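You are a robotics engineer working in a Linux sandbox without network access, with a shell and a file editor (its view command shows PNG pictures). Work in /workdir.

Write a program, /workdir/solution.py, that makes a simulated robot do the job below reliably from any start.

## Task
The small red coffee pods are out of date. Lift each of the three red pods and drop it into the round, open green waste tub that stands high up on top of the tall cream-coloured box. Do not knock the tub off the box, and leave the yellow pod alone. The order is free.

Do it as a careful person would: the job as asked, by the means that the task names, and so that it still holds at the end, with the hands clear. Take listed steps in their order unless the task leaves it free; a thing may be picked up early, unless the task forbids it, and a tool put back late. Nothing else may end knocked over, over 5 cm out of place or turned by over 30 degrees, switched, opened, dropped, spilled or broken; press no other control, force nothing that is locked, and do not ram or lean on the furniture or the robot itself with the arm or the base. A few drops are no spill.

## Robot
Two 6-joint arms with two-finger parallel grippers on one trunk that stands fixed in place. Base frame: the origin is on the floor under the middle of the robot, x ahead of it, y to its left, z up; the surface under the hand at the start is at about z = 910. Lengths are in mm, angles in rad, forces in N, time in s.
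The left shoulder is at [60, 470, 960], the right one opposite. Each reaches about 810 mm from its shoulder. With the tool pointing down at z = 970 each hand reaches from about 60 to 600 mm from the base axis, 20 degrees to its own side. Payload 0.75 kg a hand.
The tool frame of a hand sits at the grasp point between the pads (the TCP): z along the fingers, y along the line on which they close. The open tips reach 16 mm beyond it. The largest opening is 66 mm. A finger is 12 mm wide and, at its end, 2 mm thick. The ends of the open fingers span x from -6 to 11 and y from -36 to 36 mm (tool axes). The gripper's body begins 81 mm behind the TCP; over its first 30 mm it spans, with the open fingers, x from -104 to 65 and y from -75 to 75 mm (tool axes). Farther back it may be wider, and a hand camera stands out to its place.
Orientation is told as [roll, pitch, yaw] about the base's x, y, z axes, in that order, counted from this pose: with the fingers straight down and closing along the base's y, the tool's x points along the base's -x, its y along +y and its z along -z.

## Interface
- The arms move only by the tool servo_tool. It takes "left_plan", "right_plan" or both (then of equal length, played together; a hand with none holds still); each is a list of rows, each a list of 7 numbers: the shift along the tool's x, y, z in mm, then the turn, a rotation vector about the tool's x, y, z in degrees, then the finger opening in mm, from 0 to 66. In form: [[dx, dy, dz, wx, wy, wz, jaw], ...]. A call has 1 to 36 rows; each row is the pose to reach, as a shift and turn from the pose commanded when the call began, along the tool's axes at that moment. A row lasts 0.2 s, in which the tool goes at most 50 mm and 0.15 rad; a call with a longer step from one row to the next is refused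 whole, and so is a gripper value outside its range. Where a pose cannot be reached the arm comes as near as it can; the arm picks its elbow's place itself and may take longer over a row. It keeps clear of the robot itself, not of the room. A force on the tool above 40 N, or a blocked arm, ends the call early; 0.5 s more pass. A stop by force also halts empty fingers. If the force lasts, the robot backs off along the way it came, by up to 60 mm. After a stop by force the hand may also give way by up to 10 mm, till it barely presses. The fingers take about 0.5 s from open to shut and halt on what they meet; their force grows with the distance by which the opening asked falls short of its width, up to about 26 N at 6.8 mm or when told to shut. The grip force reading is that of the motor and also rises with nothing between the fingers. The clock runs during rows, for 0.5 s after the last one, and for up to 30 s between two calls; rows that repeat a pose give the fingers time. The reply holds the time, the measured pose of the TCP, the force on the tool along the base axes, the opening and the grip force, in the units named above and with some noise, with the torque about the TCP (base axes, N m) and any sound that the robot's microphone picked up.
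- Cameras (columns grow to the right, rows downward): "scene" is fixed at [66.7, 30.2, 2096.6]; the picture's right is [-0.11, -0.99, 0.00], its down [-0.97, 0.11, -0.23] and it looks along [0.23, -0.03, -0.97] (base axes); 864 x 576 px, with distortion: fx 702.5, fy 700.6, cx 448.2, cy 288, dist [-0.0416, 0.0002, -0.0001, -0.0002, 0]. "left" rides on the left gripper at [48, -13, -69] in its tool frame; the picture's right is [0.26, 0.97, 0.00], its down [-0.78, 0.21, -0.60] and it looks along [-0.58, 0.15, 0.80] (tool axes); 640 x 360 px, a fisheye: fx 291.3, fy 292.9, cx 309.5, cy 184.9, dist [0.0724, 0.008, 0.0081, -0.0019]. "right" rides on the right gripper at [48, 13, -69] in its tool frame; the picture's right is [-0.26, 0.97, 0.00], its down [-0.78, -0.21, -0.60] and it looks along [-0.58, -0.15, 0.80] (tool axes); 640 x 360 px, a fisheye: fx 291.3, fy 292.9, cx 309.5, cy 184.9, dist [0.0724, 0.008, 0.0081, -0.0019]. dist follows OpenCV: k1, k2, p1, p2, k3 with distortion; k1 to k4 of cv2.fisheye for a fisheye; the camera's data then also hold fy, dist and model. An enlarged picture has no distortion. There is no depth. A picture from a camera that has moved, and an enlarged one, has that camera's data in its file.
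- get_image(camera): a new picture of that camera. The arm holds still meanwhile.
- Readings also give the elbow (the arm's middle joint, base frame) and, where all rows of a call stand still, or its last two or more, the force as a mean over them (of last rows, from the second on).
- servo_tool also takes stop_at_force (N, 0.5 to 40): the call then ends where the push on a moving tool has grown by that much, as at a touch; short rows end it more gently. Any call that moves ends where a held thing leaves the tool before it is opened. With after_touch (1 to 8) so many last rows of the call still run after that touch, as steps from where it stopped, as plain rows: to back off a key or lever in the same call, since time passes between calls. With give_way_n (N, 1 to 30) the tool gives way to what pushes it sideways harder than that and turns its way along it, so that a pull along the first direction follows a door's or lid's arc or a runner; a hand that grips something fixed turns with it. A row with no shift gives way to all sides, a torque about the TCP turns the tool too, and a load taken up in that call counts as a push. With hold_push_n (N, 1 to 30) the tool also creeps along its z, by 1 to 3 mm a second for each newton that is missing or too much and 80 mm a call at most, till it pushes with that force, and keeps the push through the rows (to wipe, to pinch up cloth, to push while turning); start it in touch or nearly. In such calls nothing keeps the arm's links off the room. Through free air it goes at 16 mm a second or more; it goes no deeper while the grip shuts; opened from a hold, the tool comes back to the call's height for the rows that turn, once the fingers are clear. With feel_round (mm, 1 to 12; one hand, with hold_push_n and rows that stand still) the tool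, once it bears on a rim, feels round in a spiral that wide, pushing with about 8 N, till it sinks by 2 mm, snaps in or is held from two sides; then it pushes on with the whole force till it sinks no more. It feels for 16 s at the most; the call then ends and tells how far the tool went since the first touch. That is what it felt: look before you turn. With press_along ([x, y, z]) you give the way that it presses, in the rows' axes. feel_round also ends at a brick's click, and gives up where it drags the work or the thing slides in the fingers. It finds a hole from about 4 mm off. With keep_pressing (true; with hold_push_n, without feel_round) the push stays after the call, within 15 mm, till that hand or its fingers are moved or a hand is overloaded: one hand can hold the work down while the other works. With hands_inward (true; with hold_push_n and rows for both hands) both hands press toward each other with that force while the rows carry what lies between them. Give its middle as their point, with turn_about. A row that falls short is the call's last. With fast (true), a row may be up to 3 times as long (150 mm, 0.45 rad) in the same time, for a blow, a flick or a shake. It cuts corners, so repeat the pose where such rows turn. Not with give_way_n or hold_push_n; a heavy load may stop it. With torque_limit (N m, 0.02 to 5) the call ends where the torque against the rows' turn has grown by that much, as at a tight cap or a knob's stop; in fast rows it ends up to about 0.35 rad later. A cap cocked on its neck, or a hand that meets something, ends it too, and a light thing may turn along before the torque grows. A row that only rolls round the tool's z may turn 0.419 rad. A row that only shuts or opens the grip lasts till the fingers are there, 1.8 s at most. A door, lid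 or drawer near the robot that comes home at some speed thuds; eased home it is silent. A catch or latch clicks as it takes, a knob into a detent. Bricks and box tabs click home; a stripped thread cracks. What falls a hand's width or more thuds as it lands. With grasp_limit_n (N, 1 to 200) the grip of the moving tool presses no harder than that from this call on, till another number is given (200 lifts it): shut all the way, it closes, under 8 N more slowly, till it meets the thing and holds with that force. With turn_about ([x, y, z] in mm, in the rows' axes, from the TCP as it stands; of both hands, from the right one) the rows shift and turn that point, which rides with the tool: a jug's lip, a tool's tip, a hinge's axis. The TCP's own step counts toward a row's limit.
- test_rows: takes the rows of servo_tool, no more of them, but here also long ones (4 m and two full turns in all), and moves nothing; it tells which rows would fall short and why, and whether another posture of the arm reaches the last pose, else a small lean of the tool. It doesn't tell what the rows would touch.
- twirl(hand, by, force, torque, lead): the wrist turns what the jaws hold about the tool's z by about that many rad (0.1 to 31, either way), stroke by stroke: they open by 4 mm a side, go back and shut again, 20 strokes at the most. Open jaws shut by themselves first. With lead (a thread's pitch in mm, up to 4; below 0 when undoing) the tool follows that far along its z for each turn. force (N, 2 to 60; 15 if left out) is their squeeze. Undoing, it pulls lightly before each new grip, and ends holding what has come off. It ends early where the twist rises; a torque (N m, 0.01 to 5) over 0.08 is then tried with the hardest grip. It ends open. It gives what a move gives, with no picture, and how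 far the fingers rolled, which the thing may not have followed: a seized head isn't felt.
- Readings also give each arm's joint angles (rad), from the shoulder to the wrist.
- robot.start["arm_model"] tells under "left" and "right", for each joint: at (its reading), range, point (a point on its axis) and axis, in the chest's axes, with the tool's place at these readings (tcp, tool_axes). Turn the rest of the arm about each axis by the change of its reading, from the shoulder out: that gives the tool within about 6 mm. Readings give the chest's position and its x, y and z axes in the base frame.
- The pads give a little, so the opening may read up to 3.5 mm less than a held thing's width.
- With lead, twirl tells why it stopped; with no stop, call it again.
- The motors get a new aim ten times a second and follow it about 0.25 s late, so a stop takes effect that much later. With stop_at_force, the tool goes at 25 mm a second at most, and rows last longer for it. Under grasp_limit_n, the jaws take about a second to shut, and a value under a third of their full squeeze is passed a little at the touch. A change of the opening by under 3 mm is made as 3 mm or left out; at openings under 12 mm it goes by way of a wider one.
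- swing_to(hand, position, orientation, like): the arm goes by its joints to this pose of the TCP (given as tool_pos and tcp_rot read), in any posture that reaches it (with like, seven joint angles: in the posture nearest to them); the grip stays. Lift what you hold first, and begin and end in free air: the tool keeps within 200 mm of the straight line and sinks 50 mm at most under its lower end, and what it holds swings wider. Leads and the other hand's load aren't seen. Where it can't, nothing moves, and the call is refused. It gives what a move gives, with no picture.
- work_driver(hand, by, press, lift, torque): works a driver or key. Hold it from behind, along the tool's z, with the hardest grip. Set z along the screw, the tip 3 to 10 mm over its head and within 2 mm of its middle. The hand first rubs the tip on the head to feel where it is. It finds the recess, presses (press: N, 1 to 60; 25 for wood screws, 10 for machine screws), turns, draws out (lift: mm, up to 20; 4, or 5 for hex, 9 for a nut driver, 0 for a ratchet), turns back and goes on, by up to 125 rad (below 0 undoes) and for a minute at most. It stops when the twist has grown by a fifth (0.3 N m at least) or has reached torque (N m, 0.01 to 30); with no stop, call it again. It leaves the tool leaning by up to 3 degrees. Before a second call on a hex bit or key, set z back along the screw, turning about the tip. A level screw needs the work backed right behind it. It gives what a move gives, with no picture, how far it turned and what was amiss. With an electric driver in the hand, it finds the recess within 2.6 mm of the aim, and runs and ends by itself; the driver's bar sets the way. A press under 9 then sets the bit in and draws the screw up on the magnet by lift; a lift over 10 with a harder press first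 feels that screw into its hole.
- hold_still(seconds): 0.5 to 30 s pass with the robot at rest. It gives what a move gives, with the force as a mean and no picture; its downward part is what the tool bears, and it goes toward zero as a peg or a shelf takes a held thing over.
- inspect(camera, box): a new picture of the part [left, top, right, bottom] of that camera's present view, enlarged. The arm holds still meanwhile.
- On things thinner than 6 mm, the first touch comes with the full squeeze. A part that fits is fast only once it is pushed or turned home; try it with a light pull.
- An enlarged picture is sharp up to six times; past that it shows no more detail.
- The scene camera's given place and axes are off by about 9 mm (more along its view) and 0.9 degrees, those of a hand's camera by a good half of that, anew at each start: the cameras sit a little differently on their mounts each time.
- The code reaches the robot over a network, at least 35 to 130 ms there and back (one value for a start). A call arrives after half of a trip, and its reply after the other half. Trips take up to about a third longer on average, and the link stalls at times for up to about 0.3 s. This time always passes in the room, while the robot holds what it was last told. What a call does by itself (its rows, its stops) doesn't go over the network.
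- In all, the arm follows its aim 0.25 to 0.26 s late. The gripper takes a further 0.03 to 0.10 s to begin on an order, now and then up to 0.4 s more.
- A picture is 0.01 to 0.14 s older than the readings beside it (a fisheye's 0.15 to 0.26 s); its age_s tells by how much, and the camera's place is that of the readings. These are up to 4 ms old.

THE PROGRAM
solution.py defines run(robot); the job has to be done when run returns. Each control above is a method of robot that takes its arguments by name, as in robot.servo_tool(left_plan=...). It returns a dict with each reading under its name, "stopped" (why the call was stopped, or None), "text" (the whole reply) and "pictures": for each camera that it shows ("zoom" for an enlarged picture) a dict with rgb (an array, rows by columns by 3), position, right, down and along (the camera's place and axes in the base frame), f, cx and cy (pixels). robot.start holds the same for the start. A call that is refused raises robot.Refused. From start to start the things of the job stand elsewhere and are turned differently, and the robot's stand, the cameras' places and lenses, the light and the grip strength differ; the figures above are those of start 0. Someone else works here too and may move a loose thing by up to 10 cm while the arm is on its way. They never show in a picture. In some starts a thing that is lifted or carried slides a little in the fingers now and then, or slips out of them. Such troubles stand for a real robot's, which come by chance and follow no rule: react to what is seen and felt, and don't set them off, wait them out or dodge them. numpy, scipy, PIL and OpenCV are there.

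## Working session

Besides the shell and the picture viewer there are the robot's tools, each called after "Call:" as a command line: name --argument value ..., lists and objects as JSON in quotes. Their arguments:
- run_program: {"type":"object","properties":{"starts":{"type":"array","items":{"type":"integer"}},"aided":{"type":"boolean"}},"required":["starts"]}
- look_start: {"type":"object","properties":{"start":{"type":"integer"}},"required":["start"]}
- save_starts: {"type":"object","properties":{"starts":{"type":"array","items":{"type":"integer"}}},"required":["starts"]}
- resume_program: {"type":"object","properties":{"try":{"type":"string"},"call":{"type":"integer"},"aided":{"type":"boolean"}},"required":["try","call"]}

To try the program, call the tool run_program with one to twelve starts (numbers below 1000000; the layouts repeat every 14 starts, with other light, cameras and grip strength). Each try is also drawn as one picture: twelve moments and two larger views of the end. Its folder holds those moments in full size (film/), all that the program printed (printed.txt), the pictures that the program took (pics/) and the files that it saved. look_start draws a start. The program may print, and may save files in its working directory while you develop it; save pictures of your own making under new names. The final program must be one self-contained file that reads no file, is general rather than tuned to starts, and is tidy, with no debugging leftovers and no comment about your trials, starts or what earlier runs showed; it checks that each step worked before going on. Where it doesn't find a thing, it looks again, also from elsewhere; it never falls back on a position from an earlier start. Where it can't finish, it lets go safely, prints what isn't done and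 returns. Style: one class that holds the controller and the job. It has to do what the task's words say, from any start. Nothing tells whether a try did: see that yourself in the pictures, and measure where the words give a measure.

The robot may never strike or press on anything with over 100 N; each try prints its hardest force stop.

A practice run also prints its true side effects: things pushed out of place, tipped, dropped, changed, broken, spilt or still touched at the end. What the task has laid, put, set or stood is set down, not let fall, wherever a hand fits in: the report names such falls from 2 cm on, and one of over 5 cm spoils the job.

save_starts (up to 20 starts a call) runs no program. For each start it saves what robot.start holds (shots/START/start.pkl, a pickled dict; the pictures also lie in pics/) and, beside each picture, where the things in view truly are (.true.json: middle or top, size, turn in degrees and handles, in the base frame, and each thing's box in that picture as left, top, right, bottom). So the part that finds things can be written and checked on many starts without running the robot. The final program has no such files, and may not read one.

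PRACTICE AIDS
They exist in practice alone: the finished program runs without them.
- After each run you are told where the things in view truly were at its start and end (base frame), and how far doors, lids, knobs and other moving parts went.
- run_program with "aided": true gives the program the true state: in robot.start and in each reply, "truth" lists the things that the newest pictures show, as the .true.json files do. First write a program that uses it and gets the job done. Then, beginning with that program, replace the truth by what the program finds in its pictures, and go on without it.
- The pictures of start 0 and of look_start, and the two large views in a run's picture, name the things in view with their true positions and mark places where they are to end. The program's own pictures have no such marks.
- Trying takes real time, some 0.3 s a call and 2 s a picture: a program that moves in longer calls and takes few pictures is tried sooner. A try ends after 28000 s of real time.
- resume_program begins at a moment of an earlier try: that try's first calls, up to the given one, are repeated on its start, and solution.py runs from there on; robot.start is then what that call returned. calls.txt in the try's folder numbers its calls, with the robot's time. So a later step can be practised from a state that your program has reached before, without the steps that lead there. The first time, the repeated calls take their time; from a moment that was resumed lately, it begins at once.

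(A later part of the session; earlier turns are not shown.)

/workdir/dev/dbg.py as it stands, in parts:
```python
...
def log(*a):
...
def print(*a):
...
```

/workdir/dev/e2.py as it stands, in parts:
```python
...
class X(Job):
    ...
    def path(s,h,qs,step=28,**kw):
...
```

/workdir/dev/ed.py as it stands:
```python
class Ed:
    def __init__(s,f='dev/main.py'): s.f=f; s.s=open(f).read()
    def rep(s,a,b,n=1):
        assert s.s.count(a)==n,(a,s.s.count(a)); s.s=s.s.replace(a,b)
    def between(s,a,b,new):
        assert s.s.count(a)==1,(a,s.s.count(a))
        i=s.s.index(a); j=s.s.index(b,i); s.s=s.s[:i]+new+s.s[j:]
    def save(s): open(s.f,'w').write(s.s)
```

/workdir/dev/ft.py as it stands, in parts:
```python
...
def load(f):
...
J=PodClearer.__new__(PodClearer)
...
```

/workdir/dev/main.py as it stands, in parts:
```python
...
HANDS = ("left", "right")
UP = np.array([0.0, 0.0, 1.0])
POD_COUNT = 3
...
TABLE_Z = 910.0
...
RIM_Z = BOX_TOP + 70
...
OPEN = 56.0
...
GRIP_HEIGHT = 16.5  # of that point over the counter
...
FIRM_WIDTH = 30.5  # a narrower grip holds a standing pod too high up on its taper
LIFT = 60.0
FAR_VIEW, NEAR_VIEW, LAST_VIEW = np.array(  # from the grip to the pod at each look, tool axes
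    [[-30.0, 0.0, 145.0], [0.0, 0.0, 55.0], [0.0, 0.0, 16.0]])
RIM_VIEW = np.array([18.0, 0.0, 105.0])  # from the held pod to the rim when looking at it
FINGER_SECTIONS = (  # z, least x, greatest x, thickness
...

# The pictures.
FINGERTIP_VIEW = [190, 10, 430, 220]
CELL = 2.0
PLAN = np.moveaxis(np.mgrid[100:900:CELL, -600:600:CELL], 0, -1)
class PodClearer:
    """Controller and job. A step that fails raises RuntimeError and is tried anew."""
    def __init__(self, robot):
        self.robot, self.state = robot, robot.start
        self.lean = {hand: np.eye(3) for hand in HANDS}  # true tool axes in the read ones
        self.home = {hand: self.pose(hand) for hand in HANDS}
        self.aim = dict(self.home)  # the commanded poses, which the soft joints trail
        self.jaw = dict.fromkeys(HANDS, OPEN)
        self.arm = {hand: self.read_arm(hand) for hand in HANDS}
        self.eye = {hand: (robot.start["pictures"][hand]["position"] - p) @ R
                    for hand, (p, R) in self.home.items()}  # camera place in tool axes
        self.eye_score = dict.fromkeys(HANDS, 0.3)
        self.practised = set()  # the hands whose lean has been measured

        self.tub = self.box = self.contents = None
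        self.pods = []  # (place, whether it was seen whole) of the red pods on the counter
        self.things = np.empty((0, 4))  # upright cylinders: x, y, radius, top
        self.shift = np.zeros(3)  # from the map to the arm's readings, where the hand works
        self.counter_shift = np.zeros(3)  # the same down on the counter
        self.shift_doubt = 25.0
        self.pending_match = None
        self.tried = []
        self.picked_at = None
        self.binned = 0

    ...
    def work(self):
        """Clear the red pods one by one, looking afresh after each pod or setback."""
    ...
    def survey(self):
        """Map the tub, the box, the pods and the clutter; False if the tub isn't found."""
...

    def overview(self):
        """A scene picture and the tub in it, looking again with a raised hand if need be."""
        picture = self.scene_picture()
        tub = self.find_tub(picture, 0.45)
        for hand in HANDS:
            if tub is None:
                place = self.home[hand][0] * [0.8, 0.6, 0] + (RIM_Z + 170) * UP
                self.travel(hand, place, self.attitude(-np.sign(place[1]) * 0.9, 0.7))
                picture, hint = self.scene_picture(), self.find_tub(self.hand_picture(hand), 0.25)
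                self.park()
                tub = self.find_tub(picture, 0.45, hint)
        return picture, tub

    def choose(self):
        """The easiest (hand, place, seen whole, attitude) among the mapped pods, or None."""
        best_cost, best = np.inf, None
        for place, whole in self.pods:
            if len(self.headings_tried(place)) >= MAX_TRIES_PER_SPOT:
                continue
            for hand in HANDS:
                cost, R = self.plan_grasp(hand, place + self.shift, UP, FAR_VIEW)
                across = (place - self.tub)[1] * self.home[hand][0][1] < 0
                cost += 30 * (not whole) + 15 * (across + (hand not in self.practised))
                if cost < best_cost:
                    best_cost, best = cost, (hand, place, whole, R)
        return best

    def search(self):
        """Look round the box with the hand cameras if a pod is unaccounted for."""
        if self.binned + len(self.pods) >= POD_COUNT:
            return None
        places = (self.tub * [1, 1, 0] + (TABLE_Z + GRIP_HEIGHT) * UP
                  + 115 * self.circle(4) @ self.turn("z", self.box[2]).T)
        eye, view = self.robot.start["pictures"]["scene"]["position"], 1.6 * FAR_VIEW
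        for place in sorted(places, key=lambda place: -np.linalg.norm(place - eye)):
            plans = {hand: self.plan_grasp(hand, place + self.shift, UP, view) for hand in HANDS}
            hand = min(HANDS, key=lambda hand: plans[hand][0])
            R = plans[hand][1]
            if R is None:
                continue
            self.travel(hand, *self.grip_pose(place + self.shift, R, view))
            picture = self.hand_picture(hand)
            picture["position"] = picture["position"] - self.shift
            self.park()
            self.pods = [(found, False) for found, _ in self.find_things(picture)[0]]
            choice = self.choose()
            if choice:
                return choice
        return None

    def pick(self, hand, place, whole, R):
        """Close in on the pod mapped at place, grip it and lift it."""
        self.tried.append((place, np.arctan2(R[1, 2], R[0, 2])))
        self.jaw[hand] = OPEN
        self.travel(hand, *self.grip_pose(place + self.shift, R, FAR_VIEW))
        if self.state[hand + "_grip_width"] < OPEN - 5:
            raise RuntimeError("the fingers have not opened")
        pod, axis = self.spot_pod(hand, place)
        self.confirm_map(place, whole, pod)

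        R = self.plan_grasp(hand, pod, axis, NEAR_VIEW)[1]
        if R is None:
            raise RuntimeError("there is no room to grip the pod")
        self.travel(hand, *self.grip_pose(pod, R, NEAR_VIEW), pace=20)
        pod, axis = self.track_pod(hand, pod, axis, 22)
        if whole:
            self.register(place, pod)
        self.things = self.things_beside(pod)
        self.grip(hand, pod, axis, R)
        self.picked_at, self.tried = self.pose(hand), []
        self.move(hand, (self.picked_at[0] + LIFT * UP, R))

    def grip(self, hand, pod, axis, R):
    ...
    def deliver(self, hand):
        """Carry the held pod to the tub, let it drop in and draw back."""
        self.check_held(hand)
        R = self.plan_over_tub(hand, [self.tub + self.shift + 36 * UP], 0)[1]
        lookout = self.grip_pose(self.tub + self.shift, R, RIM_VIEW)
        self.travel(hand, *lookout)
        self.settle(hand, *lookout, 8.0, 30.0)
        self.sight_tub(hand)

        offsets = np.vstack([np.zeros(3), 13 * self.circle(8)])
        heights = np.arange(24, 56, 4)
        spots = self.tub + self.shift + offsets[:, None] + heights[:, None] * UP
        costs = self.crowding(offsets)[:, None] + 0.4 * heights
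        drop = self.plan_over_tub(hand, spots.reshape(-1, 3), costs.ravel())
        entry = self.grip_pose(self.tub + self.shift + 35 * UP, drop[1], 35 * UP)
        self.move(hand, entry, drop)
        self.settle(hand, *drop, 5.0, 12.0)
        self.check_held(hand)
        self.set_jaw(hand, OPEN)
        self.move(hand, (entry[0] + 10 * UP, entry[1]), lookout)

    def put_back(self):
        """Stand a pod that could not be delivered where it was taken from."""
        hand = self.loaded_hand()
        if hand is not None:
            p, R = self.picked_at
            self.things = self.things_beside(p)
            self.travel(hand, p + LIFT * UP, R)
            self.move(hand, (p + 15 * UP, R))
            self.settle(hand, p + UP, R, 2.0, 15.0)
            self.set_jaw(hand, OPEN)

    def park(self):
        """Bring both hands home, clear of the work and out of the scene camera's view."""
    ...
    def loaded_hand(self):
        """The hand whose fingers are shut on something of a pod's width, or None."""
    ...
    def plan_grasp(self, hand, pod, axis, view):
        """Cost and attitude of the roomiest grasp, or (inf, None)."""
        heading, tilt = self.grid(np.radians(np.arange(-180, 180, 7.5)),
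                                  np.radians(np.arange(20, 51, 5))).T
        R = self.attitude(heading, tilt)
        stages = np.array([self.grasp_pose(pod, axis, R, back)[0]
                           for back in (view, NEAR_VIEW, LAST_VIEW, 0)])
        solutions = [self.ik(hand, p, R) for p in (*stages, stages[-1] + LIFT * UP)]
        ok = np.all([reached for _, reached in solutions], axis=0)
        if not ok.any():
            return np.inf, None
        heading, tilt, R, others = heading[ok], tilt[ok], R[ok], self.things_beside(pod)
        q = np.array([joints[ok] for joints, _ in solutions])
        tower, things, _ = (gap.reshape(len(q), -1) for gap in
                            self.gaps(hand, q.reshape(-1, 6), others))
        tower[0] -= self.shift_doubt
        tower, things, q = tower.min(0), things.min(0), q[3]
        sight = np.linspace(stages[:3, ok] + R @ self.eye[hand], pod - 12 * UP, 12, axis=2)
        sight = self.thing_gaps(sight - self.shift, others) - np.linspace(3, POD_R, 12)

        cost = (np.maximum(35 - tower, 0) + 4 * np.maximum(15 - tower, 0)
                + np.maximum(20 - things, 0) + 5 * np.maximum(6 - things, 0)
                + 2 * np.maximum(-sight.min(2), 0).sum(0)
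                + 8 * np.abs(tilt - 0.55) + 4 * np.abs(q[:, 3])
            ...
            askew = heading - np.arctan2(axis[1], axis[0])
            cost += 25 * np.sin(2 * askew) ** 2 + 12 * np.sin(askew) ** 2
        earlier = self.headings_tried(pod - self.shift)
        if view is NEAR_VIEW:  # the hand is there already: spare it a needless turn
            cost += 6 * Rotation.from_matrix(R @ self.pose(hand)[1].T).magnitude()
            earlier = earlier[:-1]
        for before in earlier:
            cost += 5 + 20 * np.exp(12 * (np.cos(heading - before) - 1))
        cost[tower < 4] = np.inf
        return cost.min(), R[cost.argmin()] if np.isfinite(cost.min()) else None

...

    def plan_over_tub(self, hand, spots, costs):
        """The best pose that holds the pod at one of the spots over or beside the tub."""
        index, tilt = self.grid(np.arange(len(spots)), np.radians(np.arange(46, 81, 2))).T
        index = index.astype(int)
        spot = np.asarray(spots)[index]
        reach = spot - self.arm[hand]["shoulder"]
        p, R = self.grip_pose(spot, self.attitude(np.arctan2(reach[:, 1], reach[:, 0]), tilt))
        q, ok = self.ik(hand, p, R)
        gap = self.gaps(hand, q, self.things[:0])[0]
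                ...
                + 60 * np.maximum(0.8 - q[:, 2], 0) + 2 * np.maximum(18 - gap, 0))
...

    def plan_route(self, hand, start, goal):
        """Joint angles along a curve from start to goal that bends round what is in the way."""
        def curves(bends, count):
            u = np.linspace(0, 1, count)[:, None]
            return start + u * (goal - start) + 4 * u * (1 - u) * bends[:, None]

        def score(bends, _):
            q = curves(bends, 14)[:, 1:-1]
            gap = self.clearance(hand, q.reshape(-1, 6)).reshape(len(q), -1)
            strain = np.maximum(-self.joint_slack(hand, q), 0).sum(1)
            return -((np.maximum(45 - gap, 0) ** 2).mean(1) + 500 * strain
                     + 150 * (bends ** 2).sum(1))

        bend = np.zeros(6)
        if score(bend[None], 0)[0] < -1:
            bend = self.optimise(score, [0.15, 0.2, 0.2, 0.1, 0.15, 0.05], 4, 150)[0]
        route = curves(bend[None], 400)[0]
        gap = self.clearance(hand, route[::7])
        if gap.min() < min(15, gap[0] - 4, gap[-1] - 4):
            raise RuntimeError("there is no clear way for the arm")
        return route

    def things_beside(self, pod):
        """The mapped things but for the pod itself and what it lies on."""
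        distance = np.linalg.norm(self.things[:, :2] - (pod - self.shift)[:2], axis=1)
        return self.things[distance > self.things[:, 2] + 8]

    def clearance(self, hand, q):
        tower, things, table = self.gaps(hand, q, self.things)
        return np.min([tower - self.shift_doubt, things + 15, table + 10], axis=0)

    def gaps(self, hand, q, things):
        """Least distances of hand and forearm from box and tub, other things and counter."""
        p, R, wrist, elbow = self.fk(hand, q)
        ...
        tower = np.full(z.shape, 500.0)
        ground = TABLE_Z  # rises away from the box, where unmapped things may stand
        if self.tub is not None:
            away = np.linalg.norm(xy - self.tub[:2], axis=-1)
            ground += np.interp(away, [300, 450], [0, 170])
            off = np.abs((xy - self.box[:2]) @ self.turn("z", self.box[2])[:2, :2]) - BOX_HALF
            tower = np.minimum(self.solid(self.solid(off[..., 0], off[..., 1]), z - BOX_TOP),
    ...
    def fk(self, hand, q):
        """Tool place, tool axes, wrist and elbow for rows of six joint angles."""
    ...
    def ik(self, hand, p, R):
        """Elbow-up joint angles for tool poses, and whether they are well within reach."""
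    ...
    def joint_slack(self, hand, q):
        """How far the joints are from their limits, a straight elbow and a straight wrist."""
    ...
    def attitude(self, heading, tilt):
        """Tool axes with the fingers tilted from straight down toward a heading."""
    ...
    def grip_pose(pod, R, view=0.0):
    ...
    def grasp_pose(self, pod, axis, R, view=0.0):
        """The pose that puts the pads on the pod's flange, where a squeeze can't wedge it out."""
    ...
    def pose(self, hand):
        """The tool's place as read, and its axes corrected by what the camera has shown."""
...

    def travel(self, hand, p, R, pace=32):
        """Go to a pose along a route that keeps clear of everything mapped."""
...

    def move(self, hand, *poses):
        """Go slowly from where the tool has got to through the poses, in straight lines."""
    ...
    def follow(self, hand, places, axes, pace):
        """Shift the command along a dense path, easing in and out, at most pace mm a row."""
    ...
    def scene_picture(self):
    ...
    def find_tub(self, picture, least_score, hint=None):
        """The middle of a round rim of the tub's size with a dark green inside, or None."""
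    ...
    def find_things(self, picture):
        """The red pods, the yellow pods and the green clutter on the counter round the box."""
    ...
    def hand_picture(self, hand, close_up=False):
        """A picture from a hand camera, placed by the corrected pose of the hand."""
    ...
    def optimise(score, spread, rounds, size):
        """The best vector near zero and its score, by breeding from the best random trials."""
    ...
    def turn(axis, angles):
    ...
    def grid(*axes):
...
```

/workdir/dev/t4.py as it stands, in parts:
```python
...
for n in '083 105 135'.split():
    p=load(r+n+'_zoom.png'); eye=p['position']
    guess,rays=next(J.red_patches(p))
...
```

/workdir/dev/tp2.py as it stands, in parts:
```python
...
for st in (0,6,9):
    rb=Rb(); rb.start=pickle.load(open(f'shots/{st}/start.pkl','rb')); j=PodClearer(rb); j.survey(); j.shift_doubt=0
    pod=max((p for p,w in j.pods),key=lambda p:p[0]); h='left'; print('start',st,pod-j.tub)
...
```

View /workdir/dev/m.png

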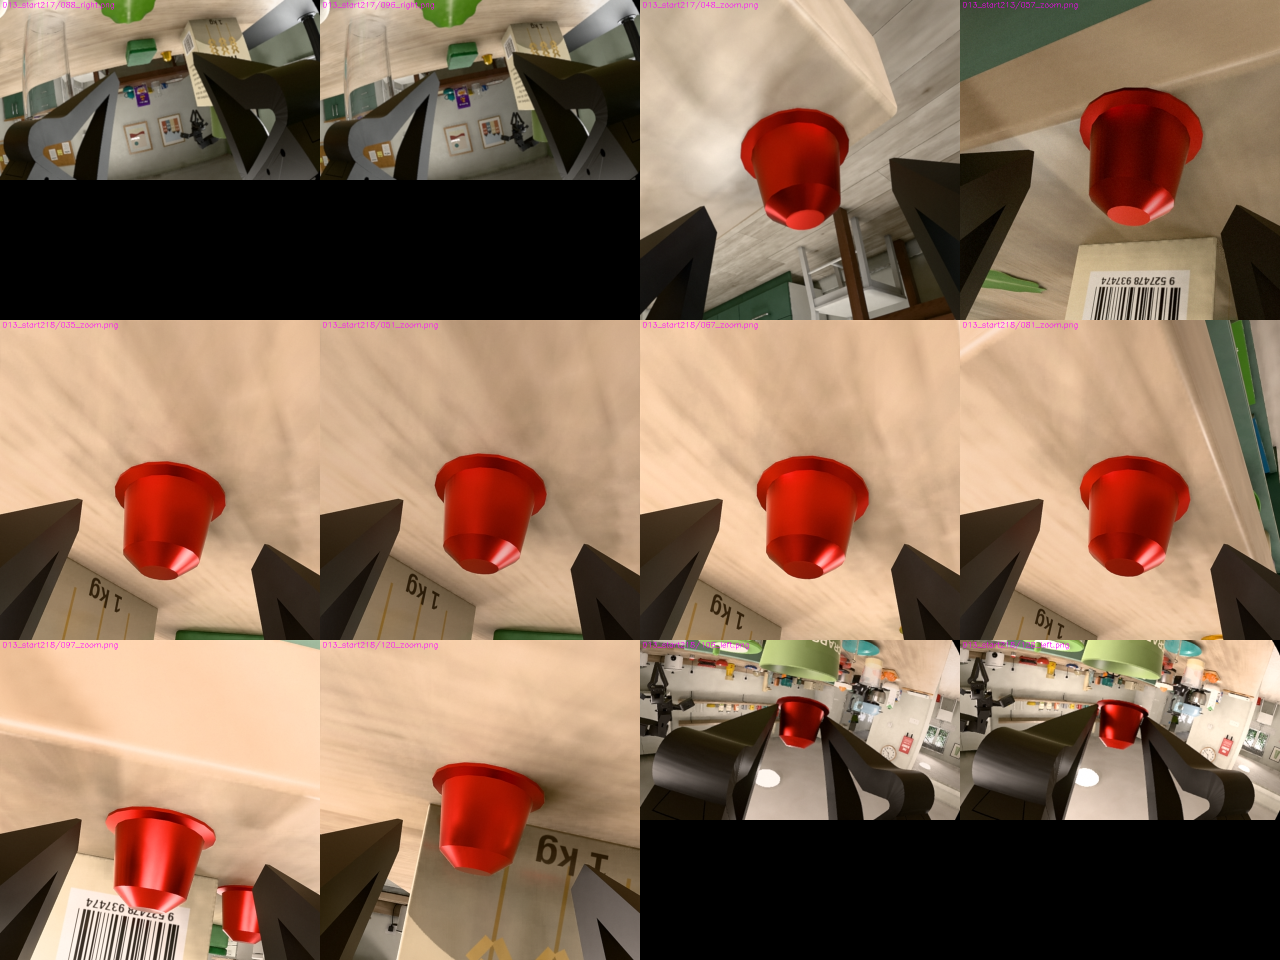

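```bash
cd /workdir && cat > dev/t5.py <<'E'
import sys; sys.path.insert(0,'dev')
from ft import *
for r,ns in (('013_start218','001 026 042 058 074 089 113'),('013_start213','048 064'),('013_start217','001 017 039 059'),('012_start203',None)):
    fs=[f'runs/{r}/pics/{n}_scene.png' for n in ns.split()] if ns else sorted(glob.glob(f'runs/{r}/pics/*_scene.png'))[-6:]
    for f in fs:
        p=load(f); J.tub=J.find_tub(p,0.4)
        if J.tub is not None: print(f[5:-10],[((x[0]-J.tub)[:2].round().astype(int).tolist(),bool(x[1])) for x in J.find_things(p)[0]])
E
python3 dev/t5.py; cat dev/grips.py; sed -n 26,40p runs/013_start218/calls.txt | tr '\n' ';'
```

```text
013_start218/pics/001 [([-104, 4], True), ([-61, 115], True), ([21, 151], True)]
013_start218/pics/026 [([-106, 4], True), ([-63, 115], True)]
013_start218/pics/042 [([-106, 4], True), ([-61, 114], True)]
013_start218/pics/058 [([-106, 4], True), ([-64, 127], True)]
013_start218/pics/074 [([-106, 4], True), ([-89, 147], True)]
013_start218/pics/089 [([-106, 4], True), ([-39, 64], False)]
013_start218/pics/113 [([-39, 64], False)]
013_start213/pics/048 [([-137, 33], True)]
013_start213/pics/064 []
013_start217/pics/001 [([-134, -55], True), ([-45, 88], True), ([-122, 163], True)]
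013_start217/pics/017 [([-122, 163], True), ([-103, -91], True), ([-45, 88], True)]
013_start217/pics/039 [([-120, 163], True), ([-43, 88], True)]
013_start217/pics/059 [([-43, 88], True)]
012_start203/pics/042 [([-39, 90], True), ([-117, 167], True)]
012_start203/pics/063 [([-39, 90], True)]
012_start203/pics/067 [([-39, 90], True)]
012_start203/pics/079 [([-38, 100], True)]
012_start203/pics/082 [([-38, 100], True)]
012_start203/pics/101 []
import re,sys
for d in sys.argv[1:]:
    print('==',d,end='')
    holding=False
    for l in open(d+'/debug.txt'):
        l=l.rstrip()
        if l.startswith('GRIP'): print('\n ',re.sub(r'\s+',' ',l[5:]).replace('heading','h').replace('tilt','t'),end=' |')
        elif l.startswith('   jaw 0.0'): print(' J'+l.split()[2],end=''); holding=True
        elif l.startswith('   jaw'): holding=False; print(' open',end='')
        elif l.startswith('   t') and holding: print(' '+re.search(r' w ([\d.]+)',l).group(1),end=''); last=l
        elif l.startswith('  rim'): print(' rim',re.search(r'\] ([\d.]+) shift',l).group(1),re.sub(r'\s+',' ',l.split('new')[1]),end='')
        elif 'held thing' in l: holding=False; print(' SLIP',re.search(r'row \d+',l).group(0),end='')
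        elif l.startswith('Looking'): print(' !'+l[15:50],end='')
        elif re.match('Pod|Done|Not',l): print(' '+l[:8 if l[0]!='P' else 5],end='')
    print()
26 51.9 s servo_tool;27 52.0 s inspect;28 53.8 s servo_tool;29 56.4 s servo_tool;30 58.7 s servo_tool;31 64.8 s servo_tool;32 64.9 s get_image;33 70.9 s servo_tool;34 71.0 s inspect;35 71.5 s get_image;36 74.4 s servo_tool;37 74.5 s inspect;38 76.7 s servo_tool;39 76.8 s inspect;40 78.6 s servo_tool;
```

```bash
cd /workdir && cat > dev/exp.py <<'E'
class Exp(Dbg):
    def move(s, hand, *poses):
        if s.jaw[hand] == 0 and len(poses) == 1 and abs(poses[0][0][2] - s.pose(hand)[0][2] - LIFT) < 1:
            p, R = s.pose(hand)
            s.robot.inspect(camera=hand, box=FINGERTIP_VIEW)
            for h in (15, 30, 45, 60):
                try: super().move(hand, (p + h * UP, poses[0][1]))
                finally:
                    log('LIFT', h, s.state[hand + '_grip_width'], s.state[hand + '_finger_force'], s.state['text'][-90:].replace('\n', ' ') if s.state['stopped'] else '')
                    s.robot.inspect(camera=hand, box=FINGERTIP_VIEW)
        else: super().move(hand, *poses)
def run(robot):
    open('debug.txt', 'w').close()
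    Exp(robot).work()
E
cat dev/main.py dev/dbg.py dev/exp.py > solution.py
```

```text
(no output)
```

Call:
run_program --starts '[218,213]'

```text
start 218: the program ran to its end; ended at 138 s after 82 calls; force stops 0; side effects: none; picture: runs/014_start218/film.png
truly, at the start (base frame, mm): coffee pod middle [392.0, -54.0, 923.0], turned -147.0 degrees; food scraps tub middle [500.0, -60.0, 1120.0], turned 180.0 degrees; coffee pod middle [518.0, 94.0, 923.0], turned -115.0 degrees; coffee pod middle [435.0, 57.0, 923.0], turned 28.0 degrees; salad spinner crank middle [521.0, -490.0, 1061.0], turned to -0.0 degrees (shut 0.0, open 360.0); salad spinner lid middle [530.0, -489.0, 1045.0], turned to -0.0 degrees (shut 0.0, open 100.0); salad spinner basket middle [530.0, -490.0, 957.0], turned to 0.0 degrees (shut 0.0, open 360.0); salad spinner middle [530.0, -490.0, 973.0], turned -180.0 degrees; lettuce leaf middle [503.0, -257.0, 911.0], its own corners [[553.0, -222.0, 911.0], [518.0, -197.0, 911.0], [439.0, -274.0, 911.0], [509.0, -321.0, 912.0]], 100% lying open
truly, at the end (base frame, mm): coffee pod middle [490.0, -82.0, 1103.0], turned -61.0 degrees; food scraps tub middle [500.0, -62.0, 1120.0], turned 180.0 degrees; coffee pod middle [521.0, -58.0, 1102.0], turned -123.0 degrees; coffee pod middle [486.0, -46.0, 1103.0], turned 91.0 degrees; salad spinner crank middle [521.0, -490.0, 1061.0], turned to -0.0 degrees (shut 0.0, open 360.0); salad spinner lid middle [530.0, -489.0, 1045.0], turned to -0.0 degrees (shut 0.0, open 100.0); salad spinner basket middle [530.0, -490.0, 957.0], turned to 0.0 degrees (shut 0.0, open 360.0); salad spinner middle [530.0, -490.0, 973.0], turned -180.0 degrees; lettuce leaf middle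 [503.0, -257.0, 911.0], its own corners [[553.0, -222.0, 911.0], [518.0, -197.0, 911.0], [439.0, -274.0, 911.0], [509.0, -321.0, 912.0]], 100% lying open
truly, parts that move: salad spinner crank turns from 0 (shut) to 360 (open) degrees: -0 at the start, -0 to -0 on the way, -0 at the end; salad spinner lid turns from 0 (shut) to 100 (open) degrees: -0 at the start, -0 to -0 on the way, -0 at the end; salad spinner basket turns from 0 (shut) to 360 (open) degrees: 0 at the start, 0 to 0 on the way, 0 at the end; fourth yellow food tub lid turns from 0 (shut) to 115 (open) degrees: -0 at the start, -0 to -0 on the way, -0 at the end
Pod 1 is in the tub.
Pod 2 is in the tub.
Pod 3 is in the tub.
Done: the three red pods are in the tub.

start 213: the program ran to its end; ended at 171 s after 103 calls; force stops 0; side effects: none; picture: runs/014_start213/film.png
truly, at the start (base frame, mm): coffee pod middle [315.0, 23.0, 923.0], turned 7.0 degrees; food scraps tub middle [450.0, -10.0, 1120.0], turned 180.0 degrees; coffee pod middle [407.0, 116.0, 923.0], turned -23.0 degrees; coffee pod middle [332.0, 137.0, 923.0], turned 59.0 degrees; salad spinner crank middle [471.0, -440.0, 1061.0], turned to -0.0 degrees (shut 0.0, open 360.0); salad spinner lid middle [480.0, -439.0, 1045.0], turned to -0.0 degrees (shut 0.0, open 100.0); salad spinner basket middle [480.0, -440.0, 957.0], turned to 0.0 degrees (shut 0.0, open 360.0); salad spinner middle [480.0, -440.0, 973.0], turned -180.0 degrees; lettuce leaf middle [453.0, -207.0, 911.0], its own corners [[503.0, -172.0, 911.0], [468.0, -147.0, 911.0], [389.0, -224.0, 911.0], [459.0, -271.0, 912.0]], 100% lying open
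truly, at the end (base frame, mm): coffee pod middle [431.0, -20.0, 1102.0], turned -40.0 degrees; food scraps tub middle [451.0, -11.0, 1120.0], turned -180.0 degrees; coffee pod middle [456.0, -35.0, 1102.0], turned 108.0 degrees; coffee pod middle [475.0, -11.0, 1102.0], turned 56.0 degrees; salad spinner crank middle [471.0, -440.0, 1061.0], turned to -0.0 degrees (shut 0.0, open 360.0); salad spinner lid middle [480.0, -439.0, 1045.0], turned to -0.0 degrees (shut 0.0, open 100.0); salad spinner basket middle [480.0, -440.0, 957.0], turned to 0.0 degrees (shut 0.0, open 360.0); salad spinner middle [480.0, -440.0, 973.0], turned -180.0 degrees; lettuce leaf middle [453.0, -207.0, 911.0], its own corners [[503.0, -172.0, 911.0], [468.0, -147.0, 911.0], [389.0, -224.0, 911.0], [459.0, -271.0, 912.0]], 100% lying open
truly, parts that move: salad spinner crank turns from 0 (shut) to 360 (open) degrees: -0 at the start, -0 to -0 on the way, -0 at the end; salad spinner lid turns from 0 (shut) to 100 (open) degrees: -0 at the start, -0 to -0 on the way, -0 at the end; salad spinner basket turns from 0 (shut) to 360 (open) degrees: 0 at the start, 0 to 0 on the way, 0 at the end
Pod 1 is in the tub.
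Looking again: stopped in row 8 (left hand): the held thing left the tool; the commanded pose is now the measured one
Pod 2 is in the tub.
Pod 3 is in the tub.
Done: the three red pods are in the tub.
```

```bash
cd /workdir && cp dev/main.py solution.py; python3 dev/grips.py runs/014_start218 runs/014_start213; grep -h "LIFT\|jaw 0" runs/014_start21[38]/debug.txt | awk '{printf "%s | ", $0} /LIFT 60/{print ""}' | sed 's/  */ /g'; ls runs/014_start213/pics/*zoom.png | xargs -n1 basename | sed 's/_zoom.png//' | tr '\n' ' '; grep -B14 "held thing" runs/014_start213/debug.txt | cut -c1-200 | head -20
```

```text
== runs/014_start218
  left [ 20.9 151.5 926.5] h -45 t 30 upright | J33.0 33.0 33.0 33.0 33.0 33.0 33.0 rim 0.52  [-5.1 -4.4 -1. ] 33.0 33.0 open Pod 1
  left [-63. 114.7 926.5] h -38 t 35 upright | J32.5 32.5 32.5 32.5 32.5 29.9 29.9 rim 0.52  [-4.5 -9.1 -3. ] 29.9 29.9 open Pod 2
  left [-103.6 4.2 926.5] h -7 t 45 upright | J32.5 32.5 32.5 32.5 32.5 32.5 31.2 rim 0.52  [-5.8 -7.9 3.7] 31.2 31.2 open Pod 3 Done: th
== runs/014_start213
  left [-120.1 144.2 926.5] h -53 t 25 upright | J32.8 32.8 32.8 32.8 32.8 32.8 rim 0.67  [-10.4 -14.3 3.4] 32.5 open Pod 1
  left [-47.1 126.9 926.5] h -53 t 30 upright | J33.0 33.0 33.0 33.0 33.0 0.0 SLIP row 8
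  left [-138.8 32.7 926.5] h -60 t 30 upright | J33.2 33.2 33.2 33.0 33.0 33.0 33.0 rim 0.53  [-10.3 -15.5 2.3] 33.0 33.0 open Pod 2
  left [ 30.8 117.8 921.8] h -53 t 40 lying | J32.0 31.8 31.8 31.8 31.8 31.8 31.8 rim 0.47  [ -3.3 -19. 3.6] 31.8 31.8 open Pod 3 Done: th
 jaw 0.0 32.8 8.6 | LIFT 15 32.8 8.7 | LIFT 30 32.8 8.3 | LIFT 45 32.8 8.8 | LIFT 60 32.8 8.7 | 
 jaw 0.0 33.0 9.1 | LIFT 15 33.0 8.8 | LIFT 30 33.0 8.6 | LIFT 45 33.0 9.0 | LIFT 60 33.0 9.2 | 
 jaw 0.0 33.2 8.1 | LIFT 15 33.2 8.7 | LIFT 30 33.2 8.6 | LIFT 45 33.0 8.3 | LIFT 60 33.0 8.0 | 
 jaw 0.0 32.0 9.4 | LIFT 15 31.8 8.3 | LIFT 30 31.8 8.1 | LIFT 45 31.8 8.3 | LIFT 60 31.8 8.6 | 
 jaw 0.0 33.0 9.0 | LIFT 15 33.0 9.3 | LIFT 30 33.0 9.0 | LIFT 45 33.0 9.1 | LIFT 60 33.0 9.1 | 
 jaw 0.0 32.5 7.9 | LIFT 15 32.5 8.2 | LIFT 30 32.5 8.3 | LIFT 45 32.5 8.2 | LIFT 60 32.5 8.1 | 
 jaw 0.0 32.5 9.1 | LIFT 15 32.5 9.5 | LIFT 30 32.5 9.2 | LIFT 45 32.5 9.4 | LIFT 60 32.5 9.1 | 
004 007 010 016 018 020 023 025 038 041 044 048 050 052 055 057 064 067 070 074 076 078 081 083 097 100 102 106 108 110 113 115    t 57.5 l to [399.6 117.2 943.3] err [-0.2 -0.9  2.3] [ 0.3 -0.2 -0.2] F [-6.0, 6.6, 1.9] w 55.5 gaps [45.3 81.9 17.5] q3 1.77
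     fit 0.96 [-1.1  0.3  0.1] [ 0.8  0.5 57.3]
  pod [406.2 107.4 926.2] dev [-1.1  0.3  0.1] eye [ 41.7 -14.8 -67.2] 0.58
   t 59.5 l to [403.3 111.2 929.5] err [ 0.5 -1.4  0.3] [-0.5 -0.2 -0.3] F [-5.2, 4.7, 1.9] w 55.5 gaps [39.7 74.6  1.8] q3 1.77
   jaw 0.0 33.0 9.1
   t 64.3 l to [404.5 110.4 943.8] err [ -1.4   0.8 -11.4] [ 0.8  0.9 -0.2] F [-5.1, 6.2, -6.5] w 33.0 gaps [37.4 75.8 -2.6] q3 1.74
LIFT 15 33.0 8.8 
   t 66.3 l to [404.5 110.4 958.8] err [ 0.9 -0.4 -8.5] [0.7 0.7 0.1] F [2.2, -2.8, -7.6] w 33.0 gaps [35.4 78.  15.3] q3 1.71
LIFT 30 33.0 8.6 
   t 68.2 l to [404.5 110.4 973.8] err [0.  0.2 1.1] [ 0.  -0.1 -0.1] F [6.1, -5.9, -4.1] w 33.0 gaps [38.9 86.3 39.9] q3 1.68
LIFT 45 33.0 9.0 
   t 70.0 l to [404.5 110.4 988.8] err [ 0.3 -0.2 -1.7] [-0.  -0.2 -0.1] F [0.0, 0.5, -9.4] w 33.0 gaps [38.6 90.6 52.1] q3 1.65
LIFT 60 33.0 9.2 
   t 74.3 l to [ 399.5   48.4 1224.3] err [ 25.5  36.7 -67.2] [9.4 4.5 2.1] F [3.2, -4.6, 4.8] w 0.0 gaps [ 33.6 214.5 135.8] q3 1.40
Looking again: stopped in row 8 (left hand): the held thing left the tool; the commanded pose is now the measured one
```

```bash
cd /workdir && cp dev/main.py dev/main_v4.py && python3 - <<'E'
import sys; sys.path.insert(0,'dev')
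from ed import Ed
e=Ed()
e.between("    def search(self):","    def pick(self",'''    def search(self):
        """Look behind the box with the hand cameras if a pod is unaccounted for."""
        if self.binned + len(self.pods) >= POD_COUNT:
            return None
        behind = (self.tub - self.robot.start["pictures"]["scene"]["position"])[:2]
        place = np.r_[self.tub[:2] + 100 * behind / np.linalg.norm(behind), TABLE_Z + GRIP_HEIGHT]
        for hand in HANDS:
            R = self.plan_grasp(hand, place + self.shift, UP, SEARCH_VIEW)[1]
            if R is None:
                continue
            self.travel(hand, *self.grip_pose(place + self.shift, R, SEARCH_VIEW))
            picture = self.hand_picture(hand)
            picture["position"] = picture["position"] - self.shift
            self.park()
            self.pods = [(found, False) for found, _ in self.find_things(picture)[0]
                         if np.linalg.norm(found - place) < 130]
            choice = self.choose()
            if choice:
                return choice
        return None

''')
e.rep("""FAR_VIEW, NEAR_VIEW, LAST_VIEW = np.array(  # from the grip to the pod at each look, tool axes
    [[-30.0, 0.0, 145.0], [0.0, 0.0, 55.0], [0.0, 0.0, 16.0]])
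""","""SEARCH_VIEW, FAR_VIEW, NEAR_VIEW, LAST_VIEW = np.array(  # from the grip to the pod, tool axes
    [[-48.0, 0.0, 230.0], [-30.0, 0.0, 145.0], [0.0, 0.0, 55.0], [0.0, 0.0, 16.0]])
""")
e.rep("""        self.move(hand, (self.picked_at[0] + LIFT * UP, R))
""","""        self.move(hand, *((p, R) for p in self.plan_lift(hand, self.picked_at[0], R)))
""")
e.rep("""        tower, things, _ = (gap.reshape(len(q), -1) for gap in
                            self.gaps(hand, q.reshape(-1, 6), others))
""","""        tower, things, ground = (gap.reshape(len(q), -1) for gap in
                                 self.gaps(hand, q.reshape(-1, 6), others))
""")
e.rep("""        cost[tower < 4] = np.inf
""","""        cost[(tower < 4) | (things < -8) | (ground.min(0) < -20)] = np.inf
""")
e.rep("""    def plan_over_tub(self""",'''    def plan_lift(self, hand, p, R):
        """Waypoints that draw the pod in from the counter's edge, toward the box, and raise it."""
        inward = (self.tub + self.shift - p) * [1, 1, 0]
        angle, share, height = self.grid(np.radians([0, -25, 25]), np.linspace(0, 0.6, 13),
                                         [20.0, 40.0, LIFT]).T
        drawn = p + share[:, None] * (self.turn("z", angle) @ inward)
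        ways = np.stack([np.broadcast_to(p + 15 * UP, drawn.shape),
                         drawn + height[:, None] * UP, drawn + LIFT * UP], 1)
        places = np.linspace(ways[:, :-1], ways[:, 1:], 8, axis=2) - SAG * UP
        q, ok = self.ik(hand, places.reshape(-1, 3), R)
        ok, tower, things, _ = (values.reshape(len(ways), -1).min(1)
                                for values in (ok, *self.gaps(hand, q, self.things)))
        left_over = np.linalg.norm(p + inward - drawn, axis=1)
        cost = (left_over + 0.4 * height
                + 8 * np.maximum(22 - tower, 0) + 8 * np.maximum(12 - things, 0))
        return ways[np.argmin(np.where(ok, cost, np.inf))]

    def plan_over_tub(self''')
e.rep("LIFT = 60.0\n","LIFT = 60.0\nSAG = 10.0  # how far a rising hand may trail its command\n")
e.rep("""        ground = TABLE_Z  # rises away from the box, where unmapped things may stand
""","""        ground = TABLE_Z  # rises away from the box and beyond it, where unmapped things may stand
""")
e.rep("""            ground += np.interp(away, [300, 450], [0, 170])
""","""            ground += np.maximum(np.interp(away, [300, 450], [0, 170]),
                                 np.interp(xy[..., 0] - self.tub[0], [160, 210], [0, 170]))
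""")
e.save()
E
cat > dev/tq.py <<'E'
import sys,json,pickle,time; sys.path.insert(0,'dev')
from main import *
import main_v4
np.set_printoptions(precision=0,suppress=True,linewidth=220)
class Rb:
    Refused=ValueError
    def get_image(s,camera): return s.start
I=lambda v:str(np.round(v).astype(int).tolist()).replace(' ','')
for st in range(int(sys.argv[1]),int(sys.argv[2])):
    rb=Rb(); rb.start=pickle.load(open(f'shots/{st}/start.pkl','rb')); j=PodClearer(rb); j.survey(); o=main_v4.PodClearer(rb); o.survey()
    s=f'{st}'
    allthings=j.things
    while j.pods:
        o.pods,o.things,o.practised,o.shift_doubt=j.pods,j.things,j.practised,j.shift_doubt
        hand,place,whole,R=j.choose(); c=o.choose()
        same=c[0]==hand and np.allclose(c[3],R)
        j.shift_doubt=0; j.practised.add(hand)
        j.things=j.things_beside(place); j.pods=[x for x in j.pods if x[0] is not place]
        p=j.grasp_pose(place,UP,R)[0]; j.jaw[hand]=0; t=time.time()
        w=j.plan_lift(hand,p,R); t=time.time()-t
        R2=j.plan_over_tub(hand,[j.tub+36*UP],0)[1]; look=j.grip_pose(j.tub,R2,RIM_VIEW)
        route=j.plan_route(hand,j.ik(hand,w[-1],R)[0][0],j.ik(hand,*look)[0][0]); P=j.fk(hand,route)[0]-j.tub
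        s+=f' | {hand[0]}{"" if same else "*"} {I((p-j.tub)[:2])}>{I((w[1]-j.tub)[:2])}h{w[1][2]-p[2]:.0f} x{P[:,0].min():.0f} y{P[:,1].max():.0f}'
        j.jaw[hand]=OPEN
    eye=rb.start['pictures']['scene']['position']; b=(j.tub-eye)[:2]; place=np.r_[j.tub[:2]+100*b/np.linalg.norm(b),926.5]
    print(s,'search',''.join(h[0] for h in HANDS if j.plan_grasp(h,place,UP,SEARCH_VIEW)[1] is not None),'%.1f'%t)
E
python3 dev/tq.py 0 14
```

```text
0 | l [-90,147]>[-69,132]h20 x-74 y132 | l [-138,-25]>[-121,-12]h20 x-144 y72 | l [61,92]>[51,86]h20 x-49 y153 search  0.2
1 | l [-111,137]>[-79,121]h20 x-79 y121 | l [-131,14]>[-118,13]h20 x-187 y63 | l [-134,-49]>[-121,-44]h20 x-181 y63 search  0.2
2 | l [21,157]>[-5,117]h20 x-52 y166 | l [-75,166]>[-56,125]h20 x-65 y125 | l [-114,-16]>[-109,-15]h20 x-171 y71 search lr 0.2
3 | r [-127,143]>[-121,136]h20 x-176 y144 | l [-52,129]>[-47,117]h20 x-54 y149 | l [-145,35]>[-128,21]h20 x-157 y68 search  0.2
4 | l [-93,151]>[-56,127]h20 x-66 y153 | l [-10,111]>[-16,96]h20 x-66 y165 | l [-128,32]>[-112,19]h20 x-180 y78 search  0.2
5 | l [-137,127]>[-75,107]h60 x-75 y125 | l [-111,70]>[-100,63]h20 x-180 y69 | l [-26,101]>[-13,85]h20 x-54 y145 search r 0.3
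6 | l [-136,28]>[-123,26]h20 x-155 y70 | l [-108,86]>[-97,77]h20 x-170 y77 | l [73,86]>[73,86]h20 x-53 y145 search  0.2
7 | r [-122,160]>[-115,131]h20 x-177 y137 | r [-138,-52]>[-124,-47]h20 x-159 y-4 | l [-39,97]>[-28,86]h20 x-49 y156 search  0.3
8 | l [9,155]>[7,116]h20 x-64 y174 | l [-74,116]>[-66,105]h20 x-82 y119 | l [-117,3]>[-106,2]h20 x-168 y77 search  0.2
9 | l [-77,155]>[-43,128]h20 x-49 y131 | l [-117,47]>[-111,45]h20 x-164 y73 | l [54,102]>[40,91]h20 x-49 y154 search  0.2
10 | l [-113,125]>[-66,106]h60 x-66 y129 | l [-128,30]>[-107,14]h20 x-160 y72 | l [-29,99]>[-19,88]h20 x-49 y153 search r 0.2
11 | l [-24,132]>[-22,119]h20 x-55 y133 | l [-131,9]>[-111,8]h20 x-178 y68 | l [-135,-58]>[-121,-53]h20 x-190 y68 search  0.2
12 | l [6,138]>[5,118]h20 x-62 y194 | l [-60,156]>[-30,127]h20 x-62 y146 | l [-112,-21]>[-103,-14]h20 x-184 y68 search l 0.2
13 | l [5,150]>[4,128]h20 x-49 y155 | l [-41,95]>[-33,88]h20 x-49 y152 | l [-129,-5]>[-116,-5]h20 x-153 y73 search r 0.2
```

```bash
cd /workdir && python3 - <<'E'
import sys; sys.path.insert(0,'dev')
from ed import Ed
e=Ed()
e.between("    def plan_lift(self","    def plan_over_tub(self","")
e.rep("LIFT = 60.0\nSAG = 10.0  # how far a rising hand may trail its command\n","LIFT = 30.0\n")
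e.rep("""SEARCH_VIEW, FAR_VIEW, NEAR_VIEW, LAST_VIEW = np.array(  # from the grip to the pod, tool axes
    [[-48.0, 0.0, 230.0], [-30.0, 0.0, 145.0], [0.0, 0.0, 55.0], [0.0, 0.0, 16.0]])
""","""FAR_VIEW, NEAR_VIEW, LAST_VIEW = np.array(  # from the grip to the pod at each look, tool axes
    [[-30.0, 0.0, 145.0], [0.0, 0.0, 55.0], [0.0, 0.0, 16.0]])
""")
e.rep("""        self.move(hand, *((p, R) for p in self.plan_lift(hand, self.picked_at[0], R)))
""","")
e.rep('"""Close in on the pod mapped at place, grip it and lift it."""','"""Close in on the pod mapped at place and grip it."""')
e.rep('"""Carry the held pod to the tub, let it drop in and draw back."""','"""Lift the held pod, carry it to the tub, let it drop in and draw back."""')
e.rep("""        self.travel(hand, *lookout)
""","""        self.travel(hand, *lookout, pace=24, rise=LIFT)
""")
e.rep("stages[-1] + LIFT * UP)]","stages[-1] + 2 * LIFT * UP)]")
e.rep("""            self.travel(hand, p + LIFT * UP, R)
""","""            self.travel(hand, p + 2 * LIFT * UP, R, rise=LIFT)
""")
e.between("    def overview(self):","    def choose(self):",'''    def overview(self):
        """A scene picture and the tub in it, looking again with a raised hand if need be."""
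        picture = self.scene_picture()
        tub = self.find_tub(picture, 0.45)
        for hand in HANDS:
            if tub is None:
                picture, side_view = self.look_from_side(hand)
                tub = self.find_tub(picture, 0.45, self.find_tub(side_view, 0.25))
        return picture, tub

    def look_from_side(self, hand):
        """Raise a hand high beside the work: the scene picture then, and the hand's own."""
        place = self.home[hand][0] * [0.8, 0.6, 0] + (RIM_Z + 170) * UP
        self.travel(hand, place, self.attitude(-np.sign(place[1]) * 0.9, 0.7))
        picture, side_view = self.scene_picture(), self.hand_picture(hand)
        self.park()
        return picture, dict(side_view, position=side_view["position"] - self.shift)

''')
e.between("    def search(self):","    def pick(self",'''    def search(self):
        """Look behind the box from either side if a pod is unaccounted for."""
        if self.binned + len(self.pods) >= POD_COUNT:
            return None
        for hand in HANDS:
            found = self.find_things(self.look_from_side(hand)[1])[0]
            self.pods = [(place, False) for place, _ in found
                         if np.linalg.norm((place - self.tub)[:2]) < 200]
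            self.shift_doubt = FIRST_DOUBT
            choice = self.choose()
            if choice:
                return choice
        return None

''')
e.rep("self.shift_doubt = 25.0","self.shift_doubt = FIRST_DOUBT")
e.rep("# The pictures.\n","# The pictures.\nFIRST_DOUBT = 25.0  # how far off the map may be until a hand has seen a pod close up\n")
e.rep("""                across = (place - self.tub)[1] * self.home[hand][0][1] < 0
                cost += 30 * (not whole) + 15 * (across + (hand not in self.practised))
""","""                across = max((self.tub - place)[1] * np.sign(self.home[hand][0][1]), 0)
                cost += 30 * (not whole) + 0.4 * across + 15 * (hand not in self.practised)
""")
e.between("    def plan_route(self","    def things_beside(self",'''    def plan_route(self, hand, start, goal):
        """Joint angles along a curve from start to goal that bends round what is in the way.

        A held pod is kept near the box, so that it is over the counter and not over its edge.
        """
        loaded = self.loaded_hand() == hand and self.tub is not None

        def curves(bends, count):
            u = np.linspace(0, 1, count)[:, None]
            waves = np.sin(np.pi * u * [1, 2, 3])
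            return start + u * (goal - start) + waves @ bends.reshape(-1, 3, 6)

        def score(bends, _):
            q = curves(bends, 14)[:, 1:-1].reshape(-1, 6)
            gap = self.clearance(hand, q)
            cost = np.maximum(45 - gap, 0) ** 2
            if loaded:
                away = np.linalg.norm((self.fk(hand, q)[0] - self.shift - self.tub)[:, :2], axis=1)
                cost = 0.2 * cost + 8 * np.maximum(30 - gap, 0) ** 2 + 6 * np.maximum(away - 95, 0)
            cost += 6000 * np.maximum(-self.joint_slack(hand, q), 0)
            return -cost.reshape(len(bends), -1).mean(1) - 150 * (bends ** 2).sum(1)

        spread = np.outer([1, 0.4, 0.2], [0.12, 0.15, 0.15, 0.2, 0.15, 0.15]).ravel()
        bend = np.zeros(len(spread))
        if score(bend[None], 0)[0] < -1:
            bend = self.optimise(score, spread, 16 if loaded else 6, 150)[0]
        route = curves(bend[None], 400)[0]
        gap = self.clearance(hand, route[::7])
        if gap.min() < min(15, gap[0] - 4, gap[-1] - 4):
            raise RuntimeError("there is no clear way for the arm")
        return route

''')
e.between("    def travel(self","    def move(self",'''    def travel(self, hand, p, R, pace=32, rise=0.0):
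        """Go straight up by rise, then to a pose along a route clear of everything mapped."""
        start = self.ik(hand, self.aim[hand][0] + rise * UP, self.aim[hand][1] @ self.lean[hand])
        goal = self.ik(hand, p, R)
        places, axes = self.fk(hand, self.plan_route(hand, start[0][0], goal[0][0]))[:2]
        ascent = np.linspace(places[0] - rise * UP, places[0], 30)
        self.follow(hand, np.r_[ascent, places], np.r_[axes[[0] * len(ascent)], axes], pace)

''')
e.save()
E
cat > dev/tq.py <<'E'
import sys,json,pickle,time; sys.path.insert(0,'dev')
from main import *
np.set_printoptions(precision=0,suppress=True,linewidth=220)
class Rb:
    Refused=ValueError
    def get_image(s,camera): return s.start
I=lambda v:str(np.round(v).astype(int).tolist()).replace(' ','')
T=[];E=[];G=[];U=[]
for st in range(int(sys.argv[1]),int(sys.argv[2])):
    rb=Rb(); rb.start=pickle.load(open(f'shots/{st}/start.pkl','rb')); j=PodClearer(rb); j.survey(); j.state=dict(j.state)
    s=f'{st}'
    while j.pods:
        hand,place,whole,R=j.choose()
        t=time.time(); r=j.plan_route(hand,j.ik(hand,*j.home[hand])[0][0],j.ik(hand,*j.grip_pose(place,R,FAR_VIEW))[0][0]); U.append((time.time()-t,j.clearance(hand,r[::7]).min()))
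        j.shift_doubt=0; j.practised.add(hand)
        j.things=j.things_beside(place); j.pods=[x for x in j.pods if x[0] is not place]
        p=j.grasp_pose(place,UP,R)[0]; j.jaw[hand]=0; j.state[hand+'_grip_width']=33; t=time.time()
        R2=j.plan_over_tub(hand,[j.tub+36*UP],0)[1]; look=j.grip_pose(j.tub,R2,RIM_VIEW)
        route=j.plan_route(hand,j.ik(hand,p+LIFT*UP,R)[0][0],j.ik(hand,*look)[0][0]); P=j.fk(hand,route)[0]-j.tub; T.append(time.time()-t)
        edge=np.minimum(P[:,0]+155,185-P[:,1]); g=j.gaps(hand,route[::4],j.things)
        E.append(edge[[0,40,80,120,200,280,399]]); G.append([x.min() for x in g])
        s+=f' | {hand[0]}{I((p-j.tub)[:2])} e{I(edge[[0,40,80,160,240]])} g{I(G[-1])}'
        j.jaw[hand]=OPEN
    if len(sys.argv)>3: print(s)
print('time %.1f'%np.mean(T),'edge mean',np.mean(E,0),'min',np.min(E,0),'gaps mean',np.mean(G,0),'min',np.min(G,0),'| unloaded time %.1f min gap %.0f'%(np.mean(U,0)[0],np.min(U,0)[1]))
E
python3 dev/tq.py 0 14 v
```

```text
0 | l[-90,147] e[38,61,81,96,79] g[26,117,25] | l[-138,-25] e[17,29,42,65,72] g[32,126,24] | l[61,92] e[93,88,83,95,121] g[31,27,24]
1 | l[-111,137] e[44,70,86,84,66] g[24,84,25] | l[-131,14] e[24,27,31,50,63] g[31,30,24] | r[-134,-56] e[21,37,53,82,93] g[28,95,24]
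2 | l[21,157] e[28,51,70,88,93] g[26,26,24] | l[-75,166] e[19,76,100,98,98] g[28,110,25] | l[-114,-16] e[41,36,39,64,74] g[30,124,24]
3 | l[-126,149] e[29,61,76,96,104] g[29,44,25] | l[-52,129] e[56,69,77,90,95] g[29,84,24] | l[-145,35] e[10,24,41,88,107] g[34,176,24]
4 | l[-93,151] e[34,77,84,102,105] g[30,64,25] | l[-10,111] e[74,76,76,85,95] g[31,50,24] | l[-128,32] e[27,23,27,70,109] g[41,173,24]
5 | l[-137,127] e[18,50,69,94,102] g[24,36,25] | l[-111,70] e[44,40,37,54,86] g[29,49,24] | l[-26,101] e[84,80,79,90,101] g[27,43,24]
6 | l[-136,28] e[19,34,47,68,83] g[29,30,24] | l[-108,86] e[47,43,45,81,98] g[29,145,24] | l[73,86] e[99,90,86,104,114] g[25,15,24]
7 | l[-120,166] e[19,67,87,100,99] g[33,69,25] | l[-39,97] e[88,87,84,83,103] g[29,50,24] | r[-138,-52] e[17,20,24,42,73] g[37,121,24]
8 | l[9,155] e[30,71,92,104,99] g[26,36,24] | l[-74,116] e[69,79,83,89,86] g[30,75,24] | l[-117,3] e[38,39,45,72,75] g[28,140,13]
9 | l[-77,155] e[30,59,81,96,103] g[27,65,25] | l[-117,47] e[38,35,37,54,59] g[27,139,24] | l[54,102] e[83,81,79,84,106] g[28,27,24]
10 | l[-113,125] e[42,74,84,89,97] g[32,35,24] | l[-128,30] e[27,37,47,71,92] g[28,60,24] | l[-29,99] e[86,84,82,83,104] g[29,44,24]
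11 | l[-24,132] e[53,69,77,82,97] g[31,57,24] | l[-131,9] e[24,29,36,60,76] g[30,29,24] | r[-132,-66] e[23,60,92,111,87] g[29,64,24]
12 | l[6,138] e[47,67,80,92,91] g[33,39,25] | l[-60,156] e[29,50,70,96,93] g[28,109,25] | l[-112,-21] e[43,43,44,62,72] g[29,124,22]
13 | l[5,150] e[35,57,72,90,95] g[29,38,25] | l[-129,-5] e[26,41,52,69,76] g[30,84,24] | l[-41,95] e[90,85,82,95,82] g[27,56,24]
time 3.8 edge mean [ 43.  56.  66.  75.  89.  90. 100.] min [10. 20. 24. 31. 57. 61. 89.] gaps mean [29. 74. 24.] min [24. 15. 13.] | unloaded time 1.2 min gap 34
```

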